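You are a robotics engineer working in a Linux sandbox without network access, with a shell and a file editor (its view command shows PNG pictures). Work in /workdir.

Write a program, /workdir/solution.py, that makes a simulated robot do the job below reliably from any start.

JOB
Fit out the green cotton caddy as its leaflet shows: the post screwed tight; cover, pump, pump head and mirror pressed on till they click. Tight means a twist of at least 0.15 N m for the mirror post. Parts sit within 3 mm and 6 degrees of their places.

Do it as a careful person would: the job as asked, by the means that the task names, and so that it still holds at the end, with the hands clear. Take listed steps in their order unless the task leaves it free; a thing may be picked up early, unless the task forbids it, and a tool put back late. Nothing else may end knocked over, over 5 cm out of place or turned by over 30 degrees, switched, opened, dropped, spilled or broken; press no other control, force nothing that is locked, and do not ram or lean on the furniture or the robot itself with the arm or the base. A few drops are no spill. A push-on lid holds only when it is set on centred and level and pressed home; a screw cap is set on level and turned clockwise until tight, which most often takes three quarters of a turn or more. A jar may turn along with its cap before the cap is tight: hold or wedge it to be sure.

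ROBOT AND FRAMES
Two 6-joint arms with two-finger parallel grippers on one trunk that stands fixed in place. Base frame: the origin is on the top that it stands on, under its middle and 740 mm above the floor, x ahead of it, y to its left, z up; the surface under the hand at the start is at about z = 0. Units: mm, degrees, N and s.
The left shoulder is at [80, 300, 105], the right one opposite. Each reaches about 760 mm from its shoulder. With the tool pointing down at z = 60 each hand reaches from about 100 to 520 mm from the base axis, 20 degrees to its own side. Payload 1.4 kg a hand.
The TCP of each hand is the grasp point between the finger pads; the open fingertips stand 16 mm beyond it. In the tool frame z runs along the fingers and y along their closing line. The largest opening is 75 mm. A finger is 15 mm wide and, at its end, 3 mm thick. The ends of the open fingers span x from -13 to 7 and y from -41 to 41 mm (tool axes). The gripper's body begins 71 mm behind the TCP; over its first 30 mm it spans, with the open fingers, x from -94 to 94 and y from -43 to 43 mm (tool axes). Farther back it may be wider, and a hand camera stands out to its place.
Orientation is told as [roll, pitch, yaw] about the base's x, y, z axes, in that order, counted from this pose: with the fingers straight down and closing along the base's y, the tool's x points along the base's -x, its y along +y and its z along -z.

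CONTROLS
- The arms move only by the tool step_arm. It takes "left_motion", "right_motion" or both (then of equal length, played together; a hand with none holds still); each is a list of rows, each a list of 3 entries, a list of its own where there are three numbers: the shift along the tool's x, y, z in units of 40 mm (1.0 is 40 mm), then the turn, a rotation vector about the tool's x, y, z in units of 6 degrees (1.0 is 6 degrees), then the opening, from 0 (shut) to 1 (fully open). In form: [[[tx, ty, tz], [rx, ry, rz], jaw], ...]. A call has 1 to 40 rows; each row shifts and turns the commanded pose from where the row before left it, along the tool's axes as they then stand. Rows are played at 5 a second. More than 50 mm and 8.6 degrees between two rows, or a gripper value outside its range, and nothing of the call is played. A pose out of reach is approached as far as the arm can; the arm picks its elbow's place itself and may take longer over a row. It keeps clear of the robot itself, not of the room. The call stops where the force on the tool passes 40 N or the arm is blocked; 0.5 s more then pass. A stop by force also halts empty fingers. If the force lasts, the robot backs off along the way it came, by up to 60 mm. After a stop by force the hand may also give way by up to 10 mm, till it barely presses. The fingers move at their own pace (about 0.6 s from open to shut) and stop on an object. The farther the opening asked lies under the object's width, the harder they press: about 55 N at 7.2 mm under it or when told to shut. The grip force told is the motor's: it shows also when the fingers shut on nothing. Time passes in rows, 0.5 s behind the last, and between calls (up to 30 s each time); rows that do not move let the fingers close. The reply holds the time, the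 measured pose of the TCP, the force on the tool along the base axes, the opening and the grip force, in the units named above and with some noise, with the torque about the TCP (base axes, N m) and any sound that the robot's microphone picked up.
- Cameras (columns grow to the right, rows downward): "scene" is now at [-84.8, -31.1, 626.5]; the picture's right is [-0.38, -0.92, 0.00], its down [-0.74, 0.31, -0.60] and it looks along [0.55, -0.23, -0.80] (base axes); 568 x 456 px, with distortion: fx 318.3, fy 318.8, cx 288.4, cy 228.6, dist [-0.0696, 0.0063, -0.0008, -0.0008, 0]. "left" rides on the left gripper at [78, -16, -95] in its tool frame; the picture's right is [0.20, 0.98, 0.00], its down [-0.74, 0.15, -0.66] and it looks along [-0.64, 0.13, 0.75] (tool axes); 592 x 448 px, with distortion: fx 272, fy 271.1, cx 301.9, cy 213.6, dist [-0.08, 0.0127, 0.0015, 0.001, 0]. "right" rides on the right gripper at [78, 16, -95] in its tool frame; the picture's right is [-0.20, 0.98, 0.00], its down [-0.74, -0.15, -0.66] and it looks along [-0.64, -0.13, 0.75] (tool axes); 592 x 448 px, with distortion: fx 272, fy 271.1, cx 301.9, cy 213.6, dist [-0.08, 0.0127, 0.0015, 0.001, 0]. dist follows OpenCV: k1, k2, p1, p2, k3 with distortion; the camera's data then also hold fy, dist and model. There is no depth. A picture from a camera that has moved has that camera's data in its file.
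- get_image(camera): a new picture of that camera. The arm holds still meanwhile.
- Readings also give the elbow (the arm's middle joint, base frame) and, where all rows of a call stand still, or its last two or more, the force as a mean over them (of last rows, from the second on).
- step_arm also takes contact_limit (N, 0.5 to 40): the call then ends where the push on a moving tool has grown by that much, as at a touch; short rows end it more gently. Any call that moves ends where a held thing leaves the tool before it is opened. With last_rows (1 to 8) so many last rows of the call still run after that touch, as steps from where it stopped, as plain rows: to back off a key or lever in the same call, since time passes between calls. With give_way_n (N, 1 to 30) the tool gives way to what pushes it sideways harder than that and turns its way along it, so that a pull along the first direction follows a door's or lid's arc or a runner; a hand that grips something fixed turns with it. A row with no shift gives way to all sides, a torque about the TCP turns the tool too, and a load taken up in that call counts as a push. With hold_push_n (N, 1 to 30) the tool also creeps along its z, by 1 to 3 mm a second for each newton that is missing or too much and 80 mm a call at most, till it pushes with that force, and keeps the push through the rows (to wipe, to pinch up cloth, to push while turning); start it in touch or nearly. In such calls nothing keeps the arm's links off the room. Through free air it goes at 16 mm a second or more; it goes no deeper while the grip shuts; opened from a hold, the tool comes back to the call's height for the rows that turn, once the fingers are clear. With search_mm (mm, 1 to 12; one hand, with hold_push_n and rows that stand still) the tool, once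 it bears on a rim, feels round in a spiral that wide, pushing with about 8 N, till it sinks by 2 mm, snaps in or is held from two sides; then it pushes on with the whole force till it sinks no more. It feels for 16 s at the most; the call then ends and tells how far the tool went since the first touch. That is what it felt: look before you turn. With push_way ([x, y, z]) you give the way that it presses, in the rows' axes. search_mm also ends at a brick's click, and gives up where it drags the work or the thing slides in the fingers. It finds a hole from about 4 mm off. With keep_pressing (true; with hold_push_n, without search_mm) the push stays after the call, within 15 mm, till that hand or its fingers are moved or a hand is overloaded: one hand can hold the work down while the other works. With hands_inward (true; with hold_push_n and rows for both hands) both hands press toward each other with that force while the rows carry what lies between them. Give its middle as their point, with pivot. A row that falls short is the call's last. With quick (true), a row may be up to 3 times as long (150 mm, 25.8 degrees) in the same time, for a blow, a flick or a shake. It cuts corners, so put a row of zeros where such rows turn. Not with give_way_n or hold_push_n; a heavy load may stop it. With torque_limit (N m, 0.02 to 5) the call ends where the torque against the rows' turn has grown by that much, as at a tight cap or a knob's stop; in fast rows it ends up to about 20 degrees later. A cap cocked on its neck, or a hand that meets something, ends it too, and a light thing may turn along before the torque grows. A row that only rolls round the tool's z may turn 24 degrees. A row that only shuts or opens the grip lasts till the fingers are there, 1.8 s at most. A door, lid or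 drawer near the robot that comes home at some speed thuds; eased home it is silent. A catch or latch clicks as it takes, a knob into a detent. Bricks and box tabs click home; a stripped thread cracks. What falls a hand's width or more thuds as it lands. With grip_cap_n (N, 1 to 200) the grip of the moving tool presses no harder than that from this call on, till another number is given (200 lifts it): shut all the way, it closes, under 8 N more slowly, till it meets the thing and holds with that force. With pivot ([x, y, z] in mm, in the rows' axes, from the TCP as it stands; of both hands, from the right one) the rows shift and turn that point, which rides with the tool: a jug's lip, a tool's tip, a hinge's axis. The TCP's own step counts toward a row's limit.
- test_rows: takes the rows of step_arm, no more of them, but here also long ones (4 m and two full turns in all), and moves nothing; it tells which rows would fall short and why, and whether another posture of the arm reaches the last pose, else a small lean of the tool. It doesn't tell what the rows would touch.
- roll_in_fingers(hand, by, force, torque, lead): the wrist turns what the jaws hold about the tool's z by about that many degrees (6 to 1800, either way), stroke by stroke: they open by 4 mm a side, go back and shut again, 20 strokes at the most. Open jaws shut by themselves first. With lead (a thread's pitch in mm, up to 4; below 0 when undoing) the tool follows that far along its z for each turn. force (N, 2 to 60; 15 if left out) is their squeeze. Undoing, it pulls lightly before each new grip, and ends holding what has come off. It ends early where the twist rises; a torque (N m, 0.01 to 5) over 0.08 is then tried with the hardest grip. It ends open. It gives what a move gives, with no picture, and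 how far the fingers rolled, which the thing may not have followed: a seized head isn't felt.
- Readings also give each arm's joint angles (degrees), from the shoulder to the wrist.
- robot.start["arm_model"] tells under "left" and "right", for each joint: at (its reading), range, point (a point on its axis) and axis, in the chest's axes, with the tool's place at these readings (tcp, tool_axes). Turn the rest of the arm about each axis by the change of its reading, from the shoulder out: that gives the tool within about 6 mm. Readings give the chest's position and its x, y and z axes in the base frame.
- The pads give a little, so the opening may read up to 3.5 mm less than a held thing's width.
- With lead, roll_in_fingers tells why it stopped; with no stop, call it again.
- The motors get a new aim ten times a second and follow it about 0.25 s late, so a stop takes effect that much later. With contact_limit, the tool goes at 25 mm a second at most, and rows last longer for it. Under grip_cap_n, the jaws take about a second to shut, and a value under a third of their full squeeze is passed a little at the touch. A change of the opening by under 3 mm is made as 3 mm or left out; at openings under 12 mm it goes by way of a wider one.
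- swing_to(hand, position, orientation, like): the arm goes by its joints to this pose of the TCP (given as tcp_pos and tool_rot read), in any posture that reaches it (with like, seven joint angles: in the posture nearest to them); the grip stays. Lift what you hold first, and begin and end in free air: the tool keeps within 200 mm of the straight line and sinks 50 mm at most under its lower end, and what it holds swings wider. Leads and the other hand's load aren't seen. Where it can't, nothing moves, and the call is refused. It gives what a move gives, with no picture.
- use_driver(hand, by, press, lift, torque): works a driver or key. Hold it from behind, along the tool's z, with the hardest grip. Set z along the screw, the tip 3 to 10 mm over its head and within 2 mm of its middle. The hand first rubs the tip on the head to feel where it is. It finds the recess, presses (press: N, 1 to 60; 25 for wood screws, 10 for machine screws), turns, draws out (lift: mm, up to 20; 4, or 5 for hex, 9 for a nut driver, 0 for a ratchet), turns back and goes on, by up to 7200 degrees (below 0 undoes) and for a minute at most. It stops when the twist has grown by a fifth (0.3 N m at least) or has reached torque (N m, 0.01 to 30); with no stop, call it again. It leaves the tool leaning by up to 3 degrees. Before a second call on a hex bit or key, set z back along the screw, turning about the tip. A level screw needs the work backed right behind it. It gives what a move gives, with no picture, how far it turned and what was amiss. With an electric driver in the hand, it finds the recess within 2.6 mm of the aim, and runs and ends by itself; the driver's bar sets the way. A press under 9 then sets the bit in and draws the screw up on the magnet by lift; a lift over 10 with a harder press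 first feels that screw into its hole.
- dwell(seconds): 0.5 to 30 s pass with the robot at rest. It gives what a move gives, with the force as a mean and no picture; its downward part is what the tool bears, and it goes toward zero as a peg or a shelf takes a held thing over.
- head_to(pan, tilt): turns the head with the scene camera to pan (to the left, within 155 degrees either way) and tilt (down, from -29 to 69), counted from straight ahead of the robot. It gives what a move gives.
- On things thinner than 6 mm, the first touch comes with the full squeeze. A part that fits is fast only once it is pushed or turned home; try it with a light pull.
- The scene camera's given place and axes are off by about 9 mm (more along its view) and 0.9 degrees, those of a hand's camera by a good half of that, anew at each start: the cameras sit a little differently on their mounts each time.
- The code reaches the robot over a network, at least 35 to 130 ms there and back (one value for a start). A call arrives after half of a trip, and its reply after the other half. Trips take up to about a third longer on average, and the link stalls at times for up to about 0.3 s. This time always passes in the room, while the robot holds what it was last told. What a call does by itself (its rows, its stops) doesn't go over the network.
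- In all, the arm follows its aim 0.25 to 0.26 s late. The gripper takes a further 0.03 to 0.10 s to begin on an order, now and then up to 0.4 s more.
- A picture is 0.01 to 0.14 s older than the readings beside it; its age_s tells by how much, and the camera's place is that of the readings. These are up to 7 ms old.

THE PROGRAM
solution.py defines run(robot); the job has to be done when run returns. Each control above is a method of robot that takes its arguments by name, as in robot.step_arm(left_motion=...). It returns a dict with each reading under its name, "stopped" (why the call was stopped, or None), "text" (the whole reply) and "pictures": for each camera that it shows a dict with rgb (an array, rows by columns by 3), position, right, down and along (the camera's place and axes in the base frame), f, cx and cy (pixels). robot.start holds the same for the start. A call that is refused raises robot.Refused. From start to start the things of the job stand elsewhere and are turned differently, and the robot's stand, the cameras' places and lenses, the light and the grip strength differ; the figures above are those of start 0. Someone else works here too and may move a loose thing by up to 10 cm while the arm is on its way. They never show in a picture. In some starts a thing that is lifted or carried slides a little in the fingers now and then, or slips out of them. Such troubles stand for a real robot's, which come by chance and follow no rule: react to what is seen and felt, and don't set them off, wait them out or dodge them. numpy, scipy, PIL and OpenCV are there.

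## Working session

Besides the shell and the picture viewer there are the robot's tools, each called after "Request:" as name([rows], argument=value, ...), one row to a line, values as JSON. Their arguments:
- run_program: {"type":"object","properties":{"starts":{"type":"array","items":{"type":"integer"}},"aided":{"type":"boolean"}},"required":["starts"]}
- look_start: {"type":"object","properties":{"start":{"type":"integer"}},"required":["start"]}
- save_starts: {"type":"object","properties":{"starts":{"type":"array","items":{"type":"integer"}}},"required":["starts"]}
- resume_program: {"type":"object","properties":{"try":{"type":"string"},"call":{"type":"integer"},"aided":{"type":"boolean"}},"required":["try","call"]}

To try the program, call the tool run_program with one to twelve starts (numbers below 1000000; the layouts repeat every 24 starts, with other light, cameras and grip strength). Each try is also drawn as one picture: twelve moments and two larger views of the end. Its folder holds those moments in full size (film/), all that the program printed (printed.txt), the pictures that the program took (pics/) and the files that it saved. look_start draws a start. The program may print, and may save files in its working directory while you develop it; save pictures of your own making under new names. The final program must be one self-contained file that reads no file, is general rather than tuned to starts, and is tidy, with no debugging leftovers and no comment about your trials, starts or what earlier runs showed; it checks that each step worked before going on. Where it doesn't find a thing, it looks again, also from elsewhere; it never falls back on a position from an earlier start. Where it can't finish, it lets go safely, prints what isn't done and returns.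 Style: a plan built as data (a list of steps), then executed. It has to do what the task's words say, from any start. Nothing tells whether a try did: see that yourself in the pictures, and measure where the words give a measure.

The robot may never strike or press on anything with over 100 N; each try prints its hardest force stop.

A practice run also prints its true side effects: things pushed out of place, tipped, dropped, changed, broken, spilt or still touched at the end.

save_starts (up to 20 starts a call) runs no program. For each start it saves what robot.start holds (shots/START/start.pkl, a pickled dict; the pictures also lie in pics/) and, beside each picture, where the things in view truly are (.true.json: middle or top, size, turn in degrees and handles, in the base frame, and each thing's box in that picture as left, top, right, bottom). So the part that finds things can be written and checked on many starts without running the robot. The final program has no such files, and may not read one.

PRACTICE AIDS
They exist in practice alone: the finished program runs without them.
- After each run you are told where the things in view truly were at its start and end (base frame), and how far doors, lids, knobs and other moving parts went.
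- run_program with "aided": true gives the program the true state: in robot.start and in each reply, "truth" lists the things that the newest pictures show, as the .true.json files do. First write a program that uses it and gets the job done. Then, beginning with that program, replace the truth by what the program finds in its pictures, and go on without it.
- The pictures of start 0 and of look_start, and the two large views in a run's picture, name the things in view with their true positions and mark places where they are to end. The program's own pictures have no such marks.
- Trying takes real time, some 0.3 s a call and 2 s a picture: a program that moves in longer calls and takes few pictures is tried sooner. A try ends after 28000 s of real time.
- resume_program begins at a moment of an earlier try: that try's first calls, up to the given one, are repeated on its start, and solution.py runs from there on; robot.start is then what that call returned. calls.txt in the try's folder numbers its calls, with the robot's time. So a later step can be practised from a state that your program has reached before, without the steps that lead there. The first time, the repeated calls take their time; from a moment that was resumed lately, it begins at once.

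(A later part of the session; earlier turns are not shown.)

```bash
cd /workdir; cat src/30_pictures.py src/40_arms.py
```

```text
# ---------------------------------------------------------------- pictures

TABLE = np.float32([131, 107, 78])
# The ranges of log brightness, log red / green and log blue / green, where the table has the colour TABLE.
PAINTS = {
    'green': ((3.7, 5.3), (-.45, -.18), (-.28, -.06)),
    'pink': ((4.2, 5.4), (.22, .48), (-.07, .12)),
    'brass': ((3.5, 5.0), (.2, .55), (-2.2, -.58)),
    'amber': ((3.5, 4.9), (.38, .75), (-1.3, -.36)),
    'orange': ((3.8, 5.0), (.38, .75), (-1.3, -.44)),
    'wood': ((3.6, 5.3), (.17, .33), (-.65, -.38)),
    'clear': ((4.4, 5.4), (-.06, .11), (-.15, .1)),
    'cotton': ((4.7, 6.0), (-.05, .05), (-.05, .07)),
    'white': ((4.6, 6.0), (-.05, .06), (-.07, .07)),
    'blue': ((4.1, 5.1), (-.5, -.15), (.08, .35)),
    'purple': ((3.7, 4.7), (.22, .6), (.1, .8)),
    'tan': ((4.1, 5.0), (.13, .26), (-.19, -.06)),
    'black': ((2.5, 4.15), (-.1, .1), (-.14, .15)),
    'teal': ((3.3, 5.0), (-2.5, -.6), (-.15, .2)),
    'table': ((3.6, 5.2), (.14, .27), (-.42, -.22)),
}
OPPONENT = np.float32([[.3, .59, .11], [.9, -.9, 0], [.35, .35, -.7]]).T
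Edges = namedtuple('Edges', 'points pixels normals outline paints')
# A match: the pose; the shares of the edges that are found, of the faces that have their colour and of those that
# show the bare table instead; the number of the edge points in sight, and their share.
Match = namedtuple('Match', 'pose edges colour bare seen share')


def sample(image, pixels):
    """The image's values at these pixels; zero outside it."""
    flat = pixels.reshape(-1, 2).astype(np.float32)
    padded = np.vstack([flat, np.zeros((512 - len(flat) % 512, 2), np.float32)]).reshape(-1, 512, 2)
    values = cv2.remap(image, padded, None, cv2.INTER_LINEAR).reshape((-1,) + image.shape[2:])
    return values[:len(flat)].reshape(pixels.shape[:-1] + image.shape[2:])


def blur(image, sigma):
    return cv2.GaussianBlur(image, (0, 0), sigma)


class Picture:
    """A picture, the pose of its camera and the solids in the way: the robot's own, and all that are known."""

    def __init__(self, data, camera, usual_gain=None):
        self.data, self.camera, self.maps = data, camera, {}
        self.own = self.blockers = np.zeros((0, 26, 4))
        self.rgb = blur(data['rgb'].astype(np.float32), .6)
        self.gain = self.table_gain(usual_gain)
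        self.rgb *= self.gain
        self.tone = self.rgb @ OPPONENT
        logs = np.log(blur(self.rgb, .6) + 6)
        self.hue = np.dstack([logs.mean(2), logs[..., 0] - logs[..., 1], logs[..., 2] - logs[..., 1]])
        gx, gy = (cv2.Sobel(self.tone, -1, k, 1 - k, scale=1 / 8) for k in (1, 0))
        xx, xy, yy = (gx * gx).sum(2), (gx * gy).sum(2), (gy * gy).sum(2)
        self.lines = np.dstack([xx - yy, 2 * xy]) / (blur(xx + yy, 1.2) * 1.5 + 9)[..., None]

    def table_gain(self, usual):
        """The gains that give the table top its known colour; the usual ones where too little of it shows."""
        spots = np.mgrid[140:500:6, -400:240:6, 0:1].reshape(3, -1).T
        colours = sample(self.rgb, self.project(spots)) + 1
        red, green, blue = colours.T
        wooden = (red > 1.12 * green) & (green > 1.08 * blue) & (red < 1.7 * green) & (green < 1.9 * blue)
        if wooden.sum() >= 500:
            return TABLE / np.median(colours[wooden], 0)
        if usual is None:
            raise Trouble('the table is not in the picture')
        return usual

    def project(self, points, frame=np.eye(4)):
        seen = moved(inv(self.camera) @ frame, points)
        x, y = np.moveaxis(seen[..., :2] / np.maximum(seen[..., 2:], 1), -1, 0)
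        k1, k2, p1, p2 = self.data['dist'][:4]
        r2 = np.minimum(x * x + y * y, 3)
        scale = 1 + k1 * r2 + k2 * r2 * r2
        u = x * scale + 2 * p1 * x * y + p2 * (r2 + 2 * x * x)
        v = y * scale + 2 * p2 * x * y + p1 * (r2 + 2 * y * y)
        return np.stack([self.data['f'] * u + self.data['cx'], self.data['fy'] * v + self.data['cy']], -1)

    def eye(self, frame):
        return moved(inv(frame), self.camera[:3, 3])

    def covers(self, points, frame):
        """Which points of a thing at this pose are in the picture."""
        pixels, ahead = self.project(points, frame), moved(inv(self.camera) @ frame, points)[:, 2] > 20
        return ahead & ((pixels > 4) & (pixels < np.array(self.rgb.shape[1::-1]) - 5)).all(1)

    def unblocked(self, points, frame):
        return self.covers(points, frame) & ~hidden(moved(frame, points), self.camera[:3, 3], self.blockers)

    def edges(self, shape, frame, spacing=4):
        """The edges that a shape at this pose would show, about this many pixels apart."""
        eye = self.eye(frame)
        rows, owners = shape.edges(eye, max(1.5, spacing * norm(eye - [0, 0, shape.height / 2]) / self.data['f']))
        points = rows[:, :3]
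        across = unit(np.cross(rows[:, 3:6], points - eye))
        across *= np.sign((across * rows[:, 6:9]).sum(1, keepdims=True))
        pixels = self.project(points, frame)
        normals = unit(self.project(points + .1 * rows[:, 3:6], frame) - pixels)[:, ::-1] * [1, -1]
        normals *= np.sign(((self.project(points + .1 * across, frame) - pixels) * normals).sum(1, keepdims=True))
        return Edges(points, pixels, normals, rows[:, 9] > 0, shape.paints[owners])

    def faces(self, shape, frame):
        """Points of the painted faces that a shape at this pose would show, and their paints."""
        points, owners = shape.faces(self.eye(frame))
        painted = np.isin(shape.paints[owners], list(PAINTS))
        return points[painted], shape.paints[owners][painted]

    def map(self, name, sigma=0):
        """The directions of the edges ('lines') or how well each pixel fits a paint, blurred by sigma."""
        if (name, sigma) not in self.maps:
            if sigma:
                image = blur(self.map(name), sigma)
            elif name == 'lines':
                image = self.lines
            else:
                low, high = np.float32(PAINTS[name]).T
                off = np.maximum(0, np.maximum(low - self.hue, self.hue - high)) / np.float32([.15, .03, .035])
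                image = np.exp(-.5 * (off * off).sum(2))
            self.maps[name, sigma] = image
        return self.maps[name, sigma]

    def painted(self, pixels, paints, sigma=0):
        """How well these pixels fit their paints; the last axis but one runs over the paints."""
        values = np.zeros(pixels.shape[:-1])
        for paint in set(paints) & set(PAINTS):
            values[..., paints == paint] = sample(self.map(paint, sigma), pixels[..., paints == paint, :])
        return values

    def score(self, edges, edge_pixels, face_pixels, paints, sigma):
        """How well the picture shows a thing whose edges and faces fall on these pixels; both may be stacks."""
        nx, ny = edges.normals.T
        lines = (sample(self.map('lines', sigma), edge_pixels) * np.c_[nx * nx - ny * ny, 2 * nx * ny]).sum(-1)
        outside = (edge_pixels + (2 + sigma) * edges.normals)[..., edges.outline, :]
        colour = mean(self.painted(face_pixels, paints, sigma / 2))
        spill = mean(self.painted(outside, edges.paints[edges.outline], sigma / 2))
        return (1 + sigma / 2) * mean(lines) + .7 * (colour - .7 * spill)

    def peaks(self, edges, reach):
        """Where each edge point's normal crosses edges of the picture: their offsets and strengths."""
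        offsets = np.arange(-reach - 1, reach + 1.1, .5)
        line = edges.pixels + offsets[:, None, None] * edges.normals
        tone = sum(sample(self.tone, line + k * edges.normals[:, ::-1] * [1, -1]) for k in (-1.2, 0, 1.2)) / 3
        slope = norm(tone[2:] - tone[:-2], axis=2)
        before, here, after = slope[:-2], slope[1:-1], slope[2:]
        place = offsets[2:-2, None] + .25 * (before - after) / np.minimum(before - 2 * here + after, -1e-6)
        strength = (here >= before) & (here > after)
        strength = strength * here ** 2 / (here ** 2 + 9 + .05 * slope.max(0) ** 2)
        inside = self.painted(line[2:-2] - 2 * edges.normals, edges.paints)
        plain = ~edges.outline | (edges.paints == 'clear')
        return np.clip(place, -50, 50), strength * np.where(plain, 1, .35 + .65 * inside)


def mean(values):
    return values.sum(-1) / max(1, values.shape[-1])


class Fit:
    """Fits the pose of a shape to a picture, starting from a guess with this spread (shifts, then turns).

    The spread counts along the axes and about the origin of the pose 'about'.
    """

    def __init__(self, picture, shape, guess, spread, about=None):
        self.picture, self.shape = picture, shape
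        self.about = guess if about is None else about
        self.local = inv(self.about) @ guess
        self.basis = np.diag(spread)[np.flatnonzero(spread)]
        self.state = np.zeros(len(self.basis))

    def pose(self, change=0):
        return self.about @ untwist((self.state + change) @ self.basis) @ self.local

    def shown(self, points):
        return self.picture.unblocked(points, self.pose()) & (moved(self.pose(), points)[:, 2] > -1)

    def edges(self, spacing):
        """The edges in sight, and their share of those turned to the camera."""
        edges = self.picture.edges(self.shape, self.pose(), spacing)
        shown = self.shown(edges.points)
        return Edges(*(column[shown] for column in edges)), mean(shown)

    def faces(self):
        points, paints = self.picture.faces(self.shape, self.pose())
        shown = self.shown(points)
        return points[shown], paints[shown]

    def motion(self, points):
        """The points' pixels, and how they move with each number of the state."""
        pixels = self.picture.project(points, self.pose())
        return pixels, np.array([self.picture.project(points, self.pose(change)) - pixels
                                 for change in np.eye(len(self.state)) * .01]) * 100

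    def search(self):
        """Tries many poses in a narrowing cloud."""
        random, count = np.random.default_rng(0), len(self.state)
        cloud = np.eye(count)
        for width, sigma in ((1.2, 3), (.6, 2), (.3, 1.3), (.15, 1)):
            changes = random.multivariate_normal(np.zeros(count), cloud * width ** 2, 300 * count)
            changes[0] = 0
            (edges, _), (points, paints) = self.edges(7), self.faces()
            step = 1 + len(points) // 80
            pixels = [at + np.tensordot(changes, motion, 1)
                      for at, motion in (self.motion(edges.points), self.motion(points[::step]))]
            score = self.picture.score(edges, *pixels, paints[::step], sigma)
            best = changes[np.argsort(.02 * ((self.state + changes) ** 2).sum(1) - score)[:8 * count]]
            self.state = self.state + best[0]
            cloud = (best - best[0]).T @ (best - best[0]) / len(best) / width ** 2 * 4 + .01 * np.eye(count)

    def refine(self, sigmas):
        """Draws the shape's edges on to those of the picture; gives how well each one is met, and the share seen."""
        edges, share = self.edges(3)
        place, strength = self.picture.peaks(edges, 5)
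        rates, change = (self.motion(edges.points)[1] * edges.normals).sum(2), np.zeros(len(self.state))
        for sigma in sigmas:
            pull = strength * np.exp(-.5 * ((place - change @ rates) / sigma) ** 2)
            total = (pull.sum(0) + .15) * max(1, place.shape[1] / 50)
            stiffness = (rates * pull.sum(0) / total) @ rates.T + np.eye(len(change))
            change = np.linalg.solve(stiffness, rates @ ((pull * place).sum(0) / total) - self.state)
        self.state = self.state + change
        return (strength * np.exp(-.5 * ((place - change @ rates) / .9) ** 2)).max(0), share

    def match(self):
        self.search()
        self.refine((2, 1.5, 1.2))
        (met, share), (points, paints) = self.refine((1, .8, .6, .6)), self.faces()
        pixels = self.picture.project(points, self.pose())
        return Match(self.pose(), mean(met), mean(self.picture.painted(pixels, paints)),
                     mean(sample(self.picture.map('table'), pixels)), len(met), share)


# ---------------------------------------------------------------- arms

DOWN = spin(1, 180)
FRICTION = np.array([.3, .65, -.5, .33, .42, .33])     # the dead band of each joint, signed as it is shaken
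STIFFNESS = np.array([1.4, 1.4, 1.4, .175, .175, .175])  # N m per degree
SAG = np.array([0, .04, 0, .3, .9, .2])                # degrees per N m that the encoders miss
SETTLE = (3.6, -3.1, 2.7, -2.3, 1.9, -1.6, 1.4, -1.2, 1, -.8, .5, 0)
GENTLE = (2, -1.8, 1.6, -1.4, 1.2, -1, .8, -.5, 0)
# The usual size and spread of an arm's errors: joint zeros, its foot's pose and its camera's pose.
USUAL_ERRORS = np.r_[0, 0, 0, 1.5, 0, 0, 0, 0, -4, .15, -.8, 0, np.zeros(6)]
ERROR_SPREAD = np.r_[1, .5, .5, 2.5, 2, 2.5, 15, 15, 2.5, .25, .35, 1, 4, 4, 6, .35, .35, .35]


HAND_CORNERS = np.array([(x, y * side, z, 1) for side in (-1, 0, 1) for x, y, z in
                         ((7, 40, 16), (-13, 40, 16), (-94, 45, -60), (-94, 45, -130), (98, 34, -80), (98, 34, -125))])


def tool_pose(place, yaw, tilt=0, roll=0):
    """The tool pointing down, then tilted away from its camera, rolled sideways and turned by yaw."""
    return pose(place) @ spin(2, yaw) @ spin(0, roll) @ spin(1, -tilt) @ DOWN


def camera_pose(data):
    left, _, right = np.linalg.svd(np.array([data['right'], data['down'], data['along']]).T)
    return pose(data['position'], left @ right)


class Arm:
    """One arm. Poses are true ones, as far as it is calibrated, unless they are called nominal."""

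    def __init__(self, robot, side):
        self.robot, self.side, self.reply, self.opening = robot, side, robot.start, 75
        model, self.used = robot.start['arm_model'][side], [0, 1, 3, 4, 5, 6]
        points, axes, self.limits, at = (np.array(model[key])[self.used] for key in ('point', 'axis', 'range', 'at'))
        centre = points[5] + axes[5] * ((points[4] - points[5]) @ axes[5])
        links = np.diff(np.vstack([points[1:4], centre]), axis=0)
        self.foot = pose(np.r_[points[0, :2], points[1, 2]] + robot.start['chest position'])
        self.lengths = np.r_[norm(points[1, :2] - points[0, :2]), norm(links, axis=1)]
        self.bend = np.degrees(np.arccos(unit(links[0]) @ unit(links[1]))) - at[2]
        self.limits[2, 0] = 15 - self.bend
        self.flange = pose(np.array(model['tool_axes']) @ (model['tcp'] - centre))
        self.signs = np.where([1, 0, 0, 0, 1, 1], np.sign(axes[0, 2]), 1)
        self.lose_aim()
        self.mounts = [twist(inv(self.aim) @ camera_pose(robot.start['pictures'][side]))]
        self.mount = self.camera_in_hand = untwist(self.mounts[0])
        self.errors, self.clicked, self.gains = USUAL_ERRORS.copy(), False, []

    # ---- kinematics

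    def chain(self, joints):
        """The nominal frames of the shoulder, the elbow, the two bends of the wrist and the tool."""
        q, (out, upper, fore, drop) = np.moveaxis(joints, -1, 0), self.lengths
        shoulder = self.foot @ spin(2, q[0]) @ pose((out, 0, 0)) @ spin(1, q[1])
        elbow = shoulder @ pose((0, 0, upper)) @ spin(1, q[2] + self.bend)
        wrist = elbow @ pose((0, 0, fore)) @ spin(1, q[3] - self.bend)
        side = wrist @ pose((0, 0, drop)) @ spin(0, q[4] - 90)
        return shoulder, elbow, wrist, side, side @ spin(2, q[5]) @ self.flange

    def solve(self, nominal):
        """The joint angles for a nominal pose of the tool; not numbers where it is out of reach."""
        (out, upper, fore, drop), centre = self.lengths, inv(self.foot) @ nominal @ inv(self.flange)
        swing = np.degrees(np.arctan2(centre[..., 1, 3], centre[..., 0, 3]))
        m = spin(2, -swing) @ centre
        pitch = np.arctan2(m[..., 0, 2], m[..., 2, 2]) % (2 * np.pi)
        x, z = m[..., 0, 3] - out - drop * np.sin(pitch), m[..., 2, 3] - drop * np.cos(pitch)
        cosine = (x * x + z * z - upper ** 2 - fore ** 2) / (2 * upper * fore)
        elbow = np.arccos(np.where(abs(cosine) < 1, cosine, np.nan))
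        shoulder = np.arctan2(x, z) - np.arctan2(fore * np.sin(elbow), upper + fore * np.cos(elbow))
        angles = [np.radians(swing), shoulder, elbow, pitch - shoulder - elbow,
                  np.arccos(m[..., 1, 2]), np.arctan2(m[..., 1, 0], m[..., 1, 1])]
        return np.degrees(np.stack(angles, -1)) + [0, 0, -self.bend, self.bend, 0, 0]

    def torques(self, joints, point, force):
        """The joint torques (N m) of a force on the hand at this point."""
        shoulder, elbow, wrist, side, tool = self.chain(joints)
        hinges = ((self.foot + 0 * tool, 2), (shoulder, 1), (elbow, 1), (wrist, 1), (side, 0), (side, 2))
        return np.stack([(np.cross(point - frame[..., :3, 3], force) * frame[..., :3, axis]).sum(-1)
                         for frame, axis in hinges], -1) / 1000

    def sag(self, joints):
        frames = self.chain(joints)
        at = [frame[..., :3, 3] for frame in frames[:4]] + [(frames[4] @ [-40, 0, -85, 1])[..., :3]]
        masses = (((at[0] + at[1]) / 2, 1.4), ((at[1] + at[2]) / 2, 1), ((at[2] + at[3]) / 2, .45), (at[3], .4),
                  (at[4], .7))
        return SAG * sum(self.torques(joints, point, [0, 0, -9.81 * mass]) * (np.arange(6) <= link + 1)
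                         for link, (point, mass) in enumerate(masses))

    def foot_error(self, errors):
        return self.foot @ untwist(errors[6:12]) @ inv(self.foot)

    def camera_at(self, joints, errors=None):
        errors = self.errors if errors is None else errors
        nominal = self.chain(joints + errors[:6] + self.sag(joints))[-1]
        return self.foot_error(errors) @ nominal @ self.mount @ untwist(errors[12:])

    def tool_at(self, joints):
        return self.camera_at(joints) @ inv(self.camera_in_hand)

    def joints_for(self, tool):
        camera = inv(self.foot_error(self.errors)) @ tool @ self.camera_in_hand
        joints = self.solve(camera @ inv(self.mount @ untwist(self.errors[12:]))) - self.errors[:6]
        return joints - self.sag(joints)

    def bearing(self, frame):
        """The heading from the arm's foot to a pose."""
        offset = (frame - self.foot)[:3, 3]
        return np.degrees(np.arctan2(offset[1], offset[0]))

    def margin(self, joints):
        """How many degrees the joints are from their limits; below zero where the pose cannot be had."""
        room = np.minimum(joints - self.limits[:, 0], self.limits[:, 1] - joints).min(-1)
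        shoulder, *_, tool = self.chain(joints)
        for link, length, radius in ((self.foot, (-105, 0), 60), (shoulder, (0, 260), 36)):
            corners = np.swapaxes(inv(np.nan_to_num(link) + 1e-9 * np.eye(4)) @ tool @ HAND_CORNERS.T, -1, -2)[..., :3]
            corners[..., 2] -= np.clip(corners[..., 2], *length)
            room = np.minimum(room, (norm(corners, axis=-1).min(-1) - radius) / 3)
        return np.nan_to_num(room, nan=-99)

    def calibrate(self, pictures, seen, caddy):
        """Fits the arm's errors to pictures of the caddy and its poses in their cameras; gives each one's misfit."""
        self.mount = untwist(np.mean(self.mounts, 0))
        joints = self.solve(np.array([camera_pose(data) for data in pictures]) @ inv(self.mount))

        def misfits(scaled):
            cameras = self.camera_at(joints, USUAL_ERRORS + scaled * ERROR_SPREAD)
            return twist(inv(caddy) @ cameras @ np.array(seen)) * [1, 1, 1, 2, 3, 3]

        def residuals(scaled):
            off = misfits(scaled) / .5
            return np.r_[(off / (1 + (off ** 2).mean(1, keepdims=True) / 9) ** .25).ravel(), scaled]

        best = least_squares(residuals, (self.errors - USUAL_ERRORS) / ERROR_SPREAD, max_nfev=15).x
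        self.errors = USUAL_ERRORS + best * ERROR_SPREAD
        self.camera_in_hand = self.mount @ untwist(self.errors[12:])
        return norm(misfits(best), axis=1)

    # ---- readings

    def reading(self, name):
        return np.array(self.reply[self.side + '_' + name])

    def listen(self, reply):
        self.clicked |= 'heard: snap' in reply['text']
        return reply

    def joints(self):
        turn = Rotation.from_euler('xyz', self.reading('tool_rot'), degrees=True).as_matrix()
        middle = np.array([0, 0, 0, 0, 90, 0])
        angles = middle + self.signs * (self.reading('joint angles')[self.used] - middle)
        return (self.solve(pose(self.reading('tcp_pos'), turn) @ DOWN) + angles) / 2

    def tool(self):
        return self.tool_at(self.joints())

    def planes(self):
        """The arm's links as they stand, to mind what they hide in a picture."""
        (shoulder, elbow, wrist, side, tool), (_, upper, fore, _) = self.chain(self.joints()), self.lengths
        links = ((self.foot, -105, 25, 50), (shoulder, 0, upper + 35, 40), (elbow, 0, fore, 35), (wrist, 0, 90, 35),
                 (side @ spin(1, -90), 0, 90, 35), (tool @ pose((-44, 0, 0)), -150, -60, 55),
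                 (tool @ self.camera_in_hand, -30, 10, 25))
        return np.array([drum(z0, z1, radius, 'black', frame=frame).planes for frame, z0, z1, radius in links])

    def look(self):
        """A picture of the hand's camera, with the tool's pose that goes with it."""
        data = self.listen(self.robot.get_image(camera=self.side))['pictures'][self.side]
        joints = self.solve(camera_pose(data) @ inv(self.mount))
        picture = Picture(data, self.camera_at(joints), np.median(self.gains, 0) if self.gains else None)
        self.gains.append(picture.gain)
        picture.tool = self.tool_at(joints)
        picture.own = hand_shape(float(self.reading('width'))).planes @ inv(picture.tool)
        return picture

    # ---- motion

    def rows(self, path):
        """The rows that lead the aim through these joint angles, and where it then is."""
        rows, aim = [], self.aim
        for goal in self.chain(np.array(path))[-1]:
            for step in between(aim, goal, 48, 8.4):
                shift = twist(inv(aim) @ step)
                rows.append([list(shift[:3] / 40), list(shift[3:] / 6), self.opening / 75])
                aim = step
        return rows, aim

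    def clears_robot(self, joints):
        """Whether the robot lets the hand, with open fingers, come this near to its own body."""
        shift = twist(inv(self.aim) @ self.chain(joints)[-1])
        reply = self.robot.test_rows(**{self.side + '_motion': [[list(shift[:3] / 40), list(shift[3:] / 6), 1]]})
        return 'no clear posture' not in reply['text'] or 'the other arm' in reply['text']

    def send(self, rows, **options):
        self.reply = self.listen(self.robot.step_arm(**{self.side + '_motion': rows}, **options))
        return self.reply

    def play(self, path, extra=0):
        """Plays a path of joint angles, with the aim led by extra."""
        if not np.isfinite(path).all():
            raise Trouble('a pose is out of the %s hand\'s reach' % self.side)
        rows, self.aim = self.rows(path + extra)
        self.target = path[-1]
        for first in range(0, len(rows), 40):
            reply = self.send(rows[first:first + 40])
            if reply['stopped'] or 'out of reach' in reply['text']:
                self.lose_aim()
                raise Trouble('the %s arm was stopped on its way' % self.side)

    def lose_aim(self):
        self.target = self.joints()
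        self.aim, self.aim_known = self.chain(self.target)[-1], False

    def line(self, goal, step=20):
        """The joint angles on the straight way to a pose of the tool."""
        return self.joints_for(np.array(between(self.tool_at(self.target), goal, step)))

    def bends(self, joints, point, force=(0, 0, -1)):
        """How far the aim must lead the joints for the hand to exert this force through this point."""
        return self.torques(joints + self.errors[:6], moved(inv(self.foot_error(self.errors)), point), force) / STIFFNESS

    def follow(self, path, extra=0):
        """Plays a path closely, leading each joint by its friction."""
        lead, leads = np.zeros(6), []
        for change in np.diff(np.vstack([self.joints(), path]), axis=0):
            lead = np.clip(lead + 4 * change * abs(FRICTION), -.9 * abs(FRICTION), .9 * abs(FRICTION))
            leads.append(lead)
        self.play(path, extra + np.array(leads))

    def slide(self, goal, step=6):
        self.follow(self.line(goal, step))

    def push(self, point, forces):
        """Stays where it is and presses down through this point with one force after the other."""
        path = np.tile(self.target, (len(forces), 1))
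        shakes = np.r_[np.resize([.8, -.8], len(forces) - 1), 0]
        self.play(path, np.outer(forces, self.bends(self.target, point)) + np.outer(shakes, FRICTION))

    def settle(self, goal, shakes=SETTLE, within=.7):
        """Comes to rest at a pose in free air, with a dying shake that works off the joints' friction."""
        for _ in range(3):
            path = self.line(goal)
            self.play(np.vstack([path[:-1], np.tile(path[-1], (len(shakes), 1))]),
                      np.outer(np.r_[np.zeros(len(path) - 1), shakes], FRICTION))
            off = twist(inv(goal) @ self.tool())
            share, self.aim_known = .5 if self.aim_known and norm(off[:3]) < 2 else 1, True
            if norm(off[:3]) < within and norm(off[3:]) < .5:
                return
            self.aim = self.chain(path[-1] + share * (self.joints() - path[-1]))[-1]

    def grip(self, opening, force=200):
        """Moves the fingers and gives the width at which they stop."""
        self.opening = min(75, opening)
        self.send([[[0, 0, 0], [0, 0, 0], self.opening / 75]] * 3, grip_cap_n=force)
        return float(self.reading('width'))

    def shut(self, force):
        """Shuts the fingers, which takes a while when their force is capped."""
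        self.grip(0, force)
        return self.grip(0, force)
```

```bash
cd /workdir; cat src/50_room.py src/55_choice.py src/58_search.py src/60_setup.py; cat dev/hooks.py dev/x3.py dev/build.sh dev/snap.py dev/tab.py dev/resume.py; tail -8 src/27_plan.py
```

```text
# ---------------------------------------------------------------- the room

FAR = 60


def kind(name):
    return name.split()[0]


def body_points(side):
    """Points on the gripper's body and on its camera, in the tool's frame."""
    lens = (80, 16 if side == 'right' else -16)
    solids = (block(-135, -58, 50, 45, 'black', at=(-43, 0)), block(-135, -104, 45, 25, 'black', at=(50, 0)),
              block(-116, -78, 19, 19, 'black', 8, lens))
    return np.vstack([np.vstack([s.skin(9)[:, :3], s.ring(1, 6)[0]]) for s in solids])


BODIES = {side: body_points(side) for side in ('left', 'right')}
FINGERS = np.vstack([hand_shape(1).hull[::2], [[x, y, 16] for x in (-6, 0, 6.7) for y in (-3.5, -.5, .5, 3.5)]])


def hand_points(arm, opening):
    fingers = FINGERS + np.sign(FINGERS) * [0, (opening - 1) / 2, 0]
    return np.vstack([fingers[::-1], BODIES[arm.side][::2]])


class Room:
    """Where the things are believed to be, and how an arm gets about among them."""

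    def __init__(self, poses=(), **more):
        self.poses = dict(poses, **more)

    def blockers(self, without=()):
        return np.vstack([np.zeros((0, 26, 4))] + [SHAPES[kind(name)].opaque @ inv(frame)
                                                   for name, frame in self.poses.items() if name not in without])

    def distances(self, points, without=()):
        """How far each point is from the nearest thing, up to FAR."""
        points = np.c_[points, np.ones(len(points))]
        result = np.full(len(points), float(FAR))
        for name, frame in self.poses.items():
            if name not in without:
                shape, local = SHAPES[kind(name)], points @ inv(frame).T
                near = (norm(local[:, :2], axis=1) < shape.radius + FAR) & (local[:, 2] < shape.height + FAR)
                for planes in shape.planes:
                    result[near] = np.minimum(result[near], (local[near] @ planes.T).max(1, initial=-FAR))
        return result

    def clearance(self, arm, joints, points, without=()):
        """The least room round these points of the tool's frame, and round the arm, over a path of joint angles."""
        if arm.margin(joints).min() < 1.5:
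            return -FAR
        tools, (_, elbow, wrist, side, _) = arm.tool_at(joints), arm.chain(joints)
        hand = (points @ tools[:, :3, :3].transpose(0, 2, 1) + tools[:, None, :3, 3]).reshape(-1, 3)
        links = [elbow + k * (wrist - elbow) for k in np.linspace(0, 1, 7)] + [side, side @ pose((-55, 0, 0))]
        links = np.vstack(links)[:, :3, 3]
        return min(self.distances(hand, without).min(), 2 * (self.distances(links, without).min() - 40))

    def route(self, arm, goal, load, wanted):
        """The legs of a way to a pose of the tool, with the wanted room round it: up, across and down.

        An empty hand goes high over everything; a load, given by its points, is kept low.
        """
        ends = np.array([arm.target, arm.joints_for(goal)])
        if arm.margin(ends[1]) < 0:
            raise Trouble('a pose is out of the %s hand\'s reach' % arm.side)
        points = np.vstack([hand_points(arm, float(arm.reading('width')))] + [load] * (load is not None))
        rooms = [self.clearance(arm, end[None], points) for end in ends]
        best, levels = (-FAR, None), arm.tool_at(ends)[:, 2, 3]
        wish = max(130, levels[1]) if load is None else 0
        for height in sorted(np.arange(levels.min(), 300, 15), key=lambda h: max(h - wish, 2 * (wish - h))):
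            up, down = (self.ascent(arm, end, height) for end in ends)
            if up is None or down is None:
                continue
            upright = min(wanted + 2 + self.clearance(arm, leg, points) - min(6, end)
                          for leg, end in zip((up, down), rooms))
            for pull in (0, 15):
                across = self.sweep(arm, up[-1], down[-1], pull)
                floor = min((points @ tool[2, :3]).min() + tool[2, 3] for tool in arm.tool_at(across))
                room = min(self.clearance(arm, across, points), floor + 4, upright)
                if room > best[0]:
                    best = (room, [leg for leg in (up[1:], across[1:], down[-2::-1]) if len(leg)])
                if room >= wanted:
                    return best[1]
        if best[0] < 6:
            raise Trouble('there is no free way for the %s hand' % arm.side)
        return best[1]

    @staticmethod
    def ascent(arm, joints, height):
        """Joint angles that take the tool up to this height; it tilts outward where the arm needs that."""
        path, start, tilt = [joints], arm.tool_at(joints), 0
        outward = unit(start[:3, 3] - arm.foot[:3, 3])
        axis = unit(np.cross(outward, [0, 0, 1]))
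        for lift in np.linspace(0, height - start[2, 3], 2 + max(0, int((height - start[2, 3]) / 20)))[1:]:
            while lift > 0:
                joints = arm.joints_for(pose(start[:3, 3] + [0, 0, lift], axis * tilt) @ pose(turn=start[:3, :3]))
                if arm.margin(joints) >= 2.5:
                    path.append(joints)
                    break
                tilt += 2
                if tilt > 30:
                    return None

    @staticmethod
    def sweep(arm, start, end, pull):
        """Joint angles from start to end; pull draws the arm in and up on the way."""
        ends = arm.tool_at(np.array([start, end]))
        count = 2 + int(max(norm(ends[1, :3, 3] - ends[0, :3, 3]) / 25, abs(end - start).max() / 6))
        share = np.linspace(0, 1, count)[:, None]
        return start + share * (end - start) + np.sin(np.pi * share) * [0, -pull, .6 * pull, 0, 0, 0]


# ---------------------------------------------------------------- choosing a grasp

Choice = namedtuple('Choice', 'cost arm grasp release')
SPARE = 12      # how much wider than a part the fingers open
TILTS = (10, 5, 15, 0, 20, 25, 30, 35)
PRESSER = Grip(0, 0, 16, 20)        # the shut fingers, pressing with their tips


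def best_turn(room, arm, grip, leaning, frame, lift, spare, without, swing=0):
    """The cheapest way to have the hand on a part at this pose, and lift it: the cost and the tool's pose there.

    leaning holds the tool's tilt and roll, spare the extra opening and swing the turn wished, from straight outward.
    """
    wished = arm.bearing(frame) - heading(frame) + swing
    turns = wished - swing + np.arange(-105, 106, 15) if grip.turns is None else grip.turns
    points, options = hand_points(arm, grip.width + spare), [(np.inf, None)]
    for turn in sorted(turns, key=lambda turn: abs(wrap(turn - wished))):
        cost = (wrap(turn - wished) / 60) ** 2
        if cost < min(option[0] for option in options):
            tool = frame @ tool_pose((0, 0, grip.height), turn, *leaning) @ pose((0, 0, -grip.depth))
            joints = arm.joints_for(np.array([raised(tool, height) for height in np.linspace(0, lift, 3)]))
            margin = arm.margin(joints).min()
            if margin > 2.5:
                wide = room.clearance(arm, joints, points[len(FINGERS):], without) / 2
                gap = min(wide, room.clearance(arm, joints, points[:len(FINGERS)], without))
                near = apart(tool, arm.foot) < 240 or apart(tool, np.eye(4)) < 260
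                if gap > .3 and (not near or arm.clears_robot(arm.joints_for(raised(tool, -4)))):
                    options.append((cost + max(0, 12 / (gap + 1) - 1) + max(0, 7 - margin) / 4, tool))
    return min(options, key=lambda option: option[0])


def lift_from(frame):
    """How far a part at this pose is lifted before it is carried."""
    return max(20, RACK_TOP + 12 - frame[2, 3]) if frame[2, 3] > 2 else 20


def choose(room, arms, step, seat, attempt=0):
    """The arm and the tool's poses in the part's frame for taking a step's part and setting it on the seat, or None.

    Later attempts prefer other grasps.
    """
    name, screwed = step.part, step.finish == 'screw'
    grip, frame, random, choices = GRIPS[kind(name)], room.poses[name], np.random.default_rng(attempt), []
    entry = 14 if step.finish == 'slide' else step.rims[0]
    seat = raised(seat, step.rims[0] - entry)
    for roll, arm, tilt in product(grip.rolls, arms, (0,) if screwed else TILTS):
        reach = max(apart(frame, arm.foot), apart(seat, arm.foot))
        cost = abs(tilt - 8) / 12 + abs(roll) / 10 + reach / 200 + min(attempt, 2) * random.random()
        if cost < min([choice.cost for choice in choices], default=np.inf):
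            taking, grasp = best_turn(room, arm, grip, (tilt, roll), frame, lift_from(frame) + 5, SPARE, [name])
            if grasp is not None:
                setting, release = best_turn(room, arm, grip, (tilt, roll), seat, entry + 14, 7, [name], 75 * screwed)
                if release is not None:
                    choices.append(Choice(cost + taking + setting, arm, inv(frame) @ grasp, inv(seat) @ release))
    return min(choices, key=lambda choice: choice.cost, default=None)


def choose_press(room, arm, other, post):
    """The tool's pose for pressing on the floor of the caddy's far well, clear of the other hand on the post."""
    spot, room = room.poses['caddy'] @ pose((-100, 0, 4)), Room(room.poses, swing=pose(post, (0, 0, other.bearing(pose(post)))))
    options = [(cost + (30 - tilt) / 10, tool) for tilt in range(30, 0, -5)
               for cost, tool in [best_turn(room, arm, PRESSER, (tilt, 0), spot, 30, 0, ['caddy'])]]
    return min(options, key=lambda option: option[0])[1], room


def choose_pinch(room, arms, fitted, goal):
    """The arm, the grip and the tool's pose in the caddy's frame for dragging it to the goal by a wall, or None."""
    caddy, options = room.poses['caddy'], []
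    wells = [(step.seat[0], WELLS[step.part]) for step in PLAN if step.part in WELLS and step.part not in fitted]
    for arm, (x, inner), side, turn, tilt in product(arms, wells, (1, -1), (0, 180), TILTS[::2]):
        grip, wall = Grip(CADDY_SIDE - inner, 16, 8, 30, (turn,)), pose((x, side * (CADDY_SIDE + inner) / 2, 0))
        costs, tools = zip(*[best_turn(room, arm, grip, (tilt, 0), frame @ wall, 30, SPARE, ['caddy'])
                             for frame in (caddy, goal)])
        if np.isfinite(costs).all():
            options.append((sum(costs) + abs(x) / 50 + tilt / 20, (arm, grip, inv(caddy) @ tools[0])))
    return min(options, key=lambda option: option[0], default=(0, None))[1]




# ---------------------------------------------------------------- finding things

WORK_AREA = (100, 620, -520, 360)
LOOSE = [step.part for step in PLAN if step.part not in RACK_SEATS] + ['cup']
Sighting = namedtuple('Sighting', 'merit pose')


def sightings(picture, shape, turns=(0,), step=4, count=6):
    """The likeliest upright poses of a shape on the table, best first."""
    (x0, x1, y0, y1), size = WORK_AREA, 20 * step
    tile = np.mgrid[-10:10, -10:10, 0:1].reshape(3, -1).T * step + [step / 2, step / 2, 0]
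    rows = []
    for x, y, turn in product(np.arange(x0, x1, size) + size / 2, np.arange(y0, y1, size) + size / 2, turns):
        middle, frame = pose((x, y, 0)), spin(2, turn)
        if not picture.covers(tile[::19], middle).any():
            continue
        edges = picture.edges(shape, middle @ frame, 5 + shape.radius / 20)
        points, paints = picture.faces(shape, middle @ frame)
        skip = 1 + len(points) // 40
        pixels = [picture.project(moved(frame, p) + tile[:, None], middle) for p in (edges.points, points[::skip])]
        score = picture.score(edges, *pixels, paints[::skip], step / 4)
        rows.append(np.c_[score, tile[:, :2] + [x, y], np.full(len(tile), turn)])
    rows, found = np.vstack(rows), []
    for _ in range(count):
        score, x, y, turn = rows[np.argmax(rows[:, 0])]
        rows = rows[norm(rows[:, 1:3] - [x, y], axis=1) > 20]
        spread = [.8 * step, .8 * step, 0, 0, 0, np.ptp(turns) / len(turns) / 2]
        match = Fit(picture, shape, pose((x, y, 0), (0, 0, turn)), spread).match()
        if match.seen > 15 and match.share > .3:
            found.append(Sighting(score + match.edges, match.pose))
    return sorted(found, key=lambda sighting: -sighting.merit)


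def sight_caddy(picture, shape):
    """The caddy's pose from the green patch that it makes on the table, or None."""
    x0, x1, y0, y1 = WORK_AREA
    spots = np.moveaxis(np.mgrid[x0 - 40:x1 - 100:2, y0:y1:2, 17:18], 0, -1)[:, :, 0]
    green = (sample(picture.map('green', 1), picture.project(spots)) > .5).astype(np.uint8)
    count, labels, stats, _ = cv2.connectedComponentsWithStats(cv2.morphologyEx(green, cv2.MORPH_CLOSE, np.ones((7, 7))))
    if count < 2:
        return None
    patch = spots[labels == 1 + np.argmax(stats[1:, cv2.CC_STAT_AREA])][:, :2]
    middle, (wide, high), angle = cv2.minAreaRect(patch.astype(np.float32))
    fits = [Fit(picture, shape, pose((*middle, 0), (0, 0, angle + 90 * (wide < high) + turn)),
                [6, 6, 8, .5, .5, 2]).match() for turn in (0, 180)]
    best = max(fits, key=lambda match: match.edges)
    return best.pose if best.edges > .45 and best.colour > .6 else None


def sight_loose(picture, room, names, mistakes):
    """The poses of these loose things, as far as they show, such that no two share a place.

    The room holds the things already found; mistakes lists the kinds and poses that a closer look has ruled out.
    """
    places, offers = [], {}
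    for sort in sorted(set(map(kind, names))):
        for merit, frame in sightings(picture, SHAPES[sort], (0, 30, 60) if sort == 'bottle' else (0,)):
            free = room.distances(moved(frame, SHAPES[sort].hull[::3])).min() > -4
            if free and not any(sort == other and apart(frame, wrong) < 15 for other, wrong in mistakes):
                if not any(apart(frame, place) < 30 for place in places):
                    places.append(frame)
                number = np.argmin([apart(frame, place) for place in places])
                offers.setdefault((sort, number), Sighting(merit, frame))
    merits = np.array([[offers.get((kind(name), number), [0])[0] for number in range(len(places))] for name in names])
    pairs = zip(*linear_sum_assignment(np.maximum(merits, 1.25), maximize=True))
    return {names[k]: offers[kind(names[k]), number].pose for k, number in pairs if merits[k, number] > 1.25}
# ---------------------------------------------------------------- getting ready

PARKS = {'left': tool_pose((195, 490, 220), 50, 25), 'right': tool_pose((195, -490, 220), -50, 25)}
HEAD_VIEWS = ((-10, 52), (12, 58), (-28, 55))
LOOKOUTS = {side: [tool_pose((220, 190 * sign, 185), -10 * sign, 12), tool_pose((330, 230 * sign, 185), -95 * sign, 16)]
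            for side, sign in (('left', 1), ('right', -1))}


def caddy_views(arm, room, count):
    """Varied joint angles at which the hand's camera sees the whole caddy, in an order that is short to go through."""
    caddy, random = room.poses['caddy'], np.random.default_rng(1)
    points = hand_points(arm, 75)[::2]
    places = random.uniform([150, -220, 120], [460, 220, 200], (6000, 3)) + [0, caddy[1, 3], 0]
    offsets = places - arm.foot[:3, 3]
    roll, tilt, yaw = random.uniform([-18, 0, -95], [18, 38, 95], (len(places), 3)).T
    tools = (pose(places) @ spin(2, np.degrees(np.arctan2(offsets[:, 1], offsets[:, 0]))) @ spin(0, roll)
             @ spin(1, -tilt) @ spin(2, yaw) @ DOWN)
    joints = arm.joints_for(tools)
    ends = inv(tools @ arm.camera_in_hand) @ caddy @ np.array([[-120, 0, 17, 1], [120, 0, 17, 1]]).T
    x, y = ends[:, 0] / ends[:, 2], ends[:, 1] / ends[:, 2]
    good = ((ends[:, 2] > 50) & (norm(ends[:, :3], axis=1) < 400) & (abs(x) < .95) & (y > -.7) & (y < .1)).all(1)
    joints = joints[good & (arm.margin(joints) > 6) & (joints[:, 2] > 45) & (norm(offsets[:, :2], axis=1) > 200)][:150]
    joints = np.array([q for q in joints if room.clearance(arm, q[None], points) > 38])
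    if len(joints) < count:
        raise Trouble('the %s hand has no view of the caddy' % arm.side)
    chosen, weights = [joints[np.argmin(norm(joints - np.median(joints, 0), axis=1))]], [1, 1, 1, 1, 1.5, .5]
    while len(chosen) < count:
        chosen.append(joints[np.argmax(norm((joints[:, None] - chosen) * weights, axis=2).min(1))])
    tour = [chosen.pop(0)]
    while chosen:
        tour.append(chosen.pop(int(np.argmin(abs(chosen - tour[-1]).max(1)))))
    return tour


# ---- development hooks
import pickle,time as _time,traceback
np.set_printoptions(precision=1,suppress=True,linewidth=220)
OUT=open('out.txt','w');LOG=dict(calls=[],fits=[],pics=[]);STATE=dict(truth={},t=0,n=0)
def log(*a): print('[%d %.0f]'%(STATE['n'],STATE['t']),*a,file=OUT,flush=True)
class Spy:
    def __init__(s,r):
        s.r=r;s.start=r.start;s.Refused=r.Refused;s.note(r.start)
    def note(s,rd):
        seen={}
        for t in rd.get('truth',[]) or []:
            seen.setdefault(t['name'],[]).append(t)
        for n,l in seen.items():
            old=STATE['truth'].get(n)
            if old and len(old)==len(l)==1 and abs(np.array(old[0]['centre'])-l[0]['centre']).max()>1.5 and not STATE.get('quiet')==n:log('   TRUTH',n,old[0]['centre'],'->',l[0]['centre'],'yaw',l[0]['yaw'],'tilt',l[0]['tilt'])
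            if not old or len(l)>=len(old):STATE['truth'][n]=l
        STATE['last']=rd.get('truth')
    def __getattr__(s,name):
        def f(**k):
            rd=getattr(s.r,name)(**k);STATE['t']=rd.get('t',STATE['t']);STATE['n']+=name!='test_rows'
            if name=='get_image':
                s.note(rd);d=rd['pictures'][k['camera']];d['id']=len(LOG['pics']);LOG['pics'].append(dict(data=dict(d,rgb=cv2.imencode('.png',d['rgb'])[1]),truth=rd.get('truth'),n=STATE['n']))
            else:
                LOG['calls'].append(dict(name=name,k=k,n=STATE['n'],rd={a:b for a,b in rd.items() if a not in('pictures','truth')}))
                extra=[l for l in rd['text'].split('\n') if not l.startswith(('t:','left_','right_','chest','head pan','truth')) and 'joints allow' not in l]
                if (extra or rd.get('stopped')) and name!='test_rows':log('   SAYS',name,rd.get('stopped'),' | '.join(extra)[:400])
            return rd
        return f
_match=Fit.match
def _logged(self,*a,**k):
    m=_match(self,*a,**k);name=next((n for n,s in SHAPES.items() if s is self.shape),'hand');p=self.picture
    LOG['fits'].append(dict(name=name,n=STATE['n'],match=tuple(m),guess=self.about@self.local,about=self.about,basis=self.basis,pics=[dict(id=p.data.get('id'),camera=p.camera,gain=p.gain,blockers=p.blockers.astype(np.float32),tool=getattr(p,'tool',None))]))
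    return m
Fit.match=_logged
def survey_errors(job):
    tp=true_poses(STATE['last'] or [])
    if 'caddy' not in dict(tp):return {n:T[:2,3].round().tolist() for n,T in job.room.poses.items()}
    E=job.room.poses['caddy']@inv(dict(tp)['caddy'])
    return ' '.join('%s %.0f'%(n[:4],min([apart(F,E@T) for k,T in tp if k==kind(n)],default=-1)) for n,F in job.room.poses.items())
import base64,zlib
def snapshot(job,k):
    st=dict(k=k,n=STATE['n'],job={a:b for a,b in job.__dict__.items() if a not in('robot','arms','room')},room=job.room.__dict__,
      arms={s:{a:b for a,b in A.__dict__.items() if a not in('robot','reply')} for s,A in job.arms.items()},state={a:b for a,b in STATE.items()})
    LOG.setdefault('snaps',{})[k]=pickle.dumps(st);log('SNAP',k)
def restore(robot):
    if 'arm_model' in robot.start and robot.start.get('t',0)==0 or 'RESUME' not in globals():return None,0
    snaps=[pickle.loads(s) for s in pickle.loads(zlib.decompress(base64.b64decode(RESUME)))]
    st=min(snaps,key=lambda s:abs(s['state']['t']-robot.start['t']));assert abs(st['state']['t']-robot.start['t'])<3,(st['state']['t'],robot.start['t'])
    job=Job.__new__(Job);job.__dict__.update(st['job']);job.robot=robot;job.room=Room();job.room.__dict__.update(st['room']);job.arms={}
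    for s,d in st['arms'].items():
        A=job.arms[s]=Arm.__new__(Arm);A.__dict__.update(d);A.robot=robot;A.clicked=False;A.reply=robot.start
    STATE.update(st['state']);return job,st['k']
def run(robot):
    t0=_time.time()
    try: main(Spy(robot))
    except Exception: log(traceback.format_exc());print(traceback.format_exc()[-600:])
    finally: log('real s',round(_time.time()-t0));pickle.dump(LOG,open('log.pkl','wb'))
_do=Job.do
def _logged_do(job,step):
    STATE['quiet']=[a for a,v in NAMES.items() if v==kind(step.part)][0];k=PLAN.index(step)
    if k not in LOG.get('snaps',{}):snapshot(job,k)
    _do(job,step)
    tp=true_poses(STATE['last'] or []);C=dict(tp).get('caddy')
    if C is not None: log('  true',[(twist(inv(C)@T)[:3],t['tilt']) for (n,T),t in zip(tp,[t for t in STATE['last'] if t['name'] in NAMES]) if n==kind(step.part)])
Job.do=_logged_do
def main(robot):
    job,first=restore(robot)
    if job is None:return true_run(robot)
    for step in PLAN[first:globals().get('LAST',15)]:job.persist(job.do,step)
    job.stand_back()
#!/bin/bash
# build.sh [extra dev file]: solution.py = sources (+ hooks + the dev file)
cd /workdir
if [ -z "$1" ]; then cat src/*.py > solution.py; else
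 { cat src/*.py; echo; echo 'true_run=globals().get("run")'; sed -n '/^NAMES=/,$p' dev/dims.py; cat dev/hooks.py "$@"; } > solution.py; fi
python -c "import ast;ast.parse(open('solution.py').read())"
from show import *
import types
class R:
    def test_rows(s,**k):return dict(text='')
def snap(run,k):
    L=load(run)
    class U(pickle.Unpickler):
        def find_class(s,m,n):
            return globals()[n] if n in('Choice','Hold','Grip','Step') else super().find_class(m,n)
    import io;st=U(io.BytesIO(L['snaps'][k])).load();room=Room();room.__dict__.update(st['room']);arms={}
    for s,d in st['arms'].items():
        A=arms[s]=Arm.__new__(Arm);A.__dict__.update(d);A.robot=R();A.reply={s+'_width':60}
    return L,room,arms,st
if __name__=='__main__':
  for a in sys.argv[1:]:
    run,part=a.split(':');k=[s.part for s in PLAN].index(part);st=PLAN[k];L,room,arms,S=snap(run,k)
    seat=pose(moved(room.poses[st.host],st.seat),(0,0,heading(room.poses['caddy'])))
    g=GRIPS[kind(part)];F=room.poses[part];print(a,F[:3,3],round(heading(F)),'seat',seat[:3,3],round(heading(seat)))
    for arm in arms.values():
      for tilt in sorted(g.tilts):
        lift=RACK_TOP-F[2,3]+15 if F[2,3]>2 else 30
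        o=[best_turn(room,arm,g,tilt,F,lift,SPARE,[part]),best_turn(room,arm,g,tilt,seat,st.rims[0]+14,7,[part])]
        if o[0][1] is not None or o[1][1] is not None:print(' ',arm.side,tilt,[(round(float(c),1),None if t is None else round(heading(t@DOWN))) for c,t in o])
    n1=L['snaps'].get(k+1) and snap(run,k+1)[3]['n'] or 1e9
    T=[c['rd']['text'] for c in L['calls'] if c['name']=='test_rows' and S['n']<=c['n']<n1]
    import collections,re;print(collections.Counter(re.sub(r'[\d.]+','N',t)[:170] for t in T).most_common(3))
# tab.py RUN : per step, attempts at each rim, end heights and troubles
import sys,glob,re,collections
T=collections.OrderedDict();runs=sorted(glob.glob(f'/workdir/runs/{sys.argv[1]}_*'),key=lambda s:int(s.split('start')[1]))
for r in runs:
    cur=None;last={}
    for l in open(r+'/out.txt'):
        m=re.search(r'STEP (.*) (left|right) tilt (\d+)',l)
        if m:
            cur=T.setdefault(m[1],{});again=r in cur;cur[r]=cur.get(r,'')+('|' if again else '')+m[2][0]+m[3];last={}
        elif cur is not None:
            m=re.search(r'  at (\d+) (\d+) \[(.*?)\]',l)
            if m:
                if m[1] in last:cur[r]=cur[r][:cur[r].rindex(' ')]
                last[m[1]]=1;cur[r]+=' %s@%.0f'%(m[2],float(m[3].split()[2]))
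            m=re.search(r'  low \[(.*?)\]',l)
            if m:cur[r]+=' z%.0f'%float(m[1].split()[2])
            if 'TROUBLE' in l:cur[r]+='!'
print(' '*8+''.join('%-18s'%r.split('_')[1] for r in runs))
for n,d in T.items():print('%-8s'%n+''.join('%-17s '%d.get(r,'') for r in runs))
# resume.py run:k [run:k ...]: appends the snapshots to solution.py and prints the calls to resume from
import sys,pickle,zlib,base64
S=[]
for a in sys.argv[1:]:
    r,k=a.split(':');s=pickle.load(open(f'/workdir/runs/{r}/log.pkl','rb'))['snaps'][int(k)];S.append(s);print(r,'call',pickle.loads(s)['n'])
open('/workdir/solution.py','a').write('\nRESUME=%r\n'%base64.b64encode(zlib.compress(pickle.dumps(S))))
    Step('brush', 'caddy', (79, -28.2, 3), (15,), 'set'),
    Step('mirror', 'post', (0, 0, 87), (10,), 'press'),
]
PLAY = {'tube': .6, 'pot': .8, 'bottle': 1.2, 'pump': 1.3, 'post': .8}   # how far a host may stand off its seat
WELLS = {'tube': 29.8, 'pot': 27.8, 'bottle': 20.9}     # half the width of each part's well
CADDY_SIDE, RACK_TOP = 42.9, 44
RACK_SEATS = {'pump': pose((-78, 0, 4)), 'brush': pose((-28, 0, 24)), 'spatula': pose((22, 0, 24)),
              'mirror': pose((79, 0, 44), (0, 0, 90))}
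```

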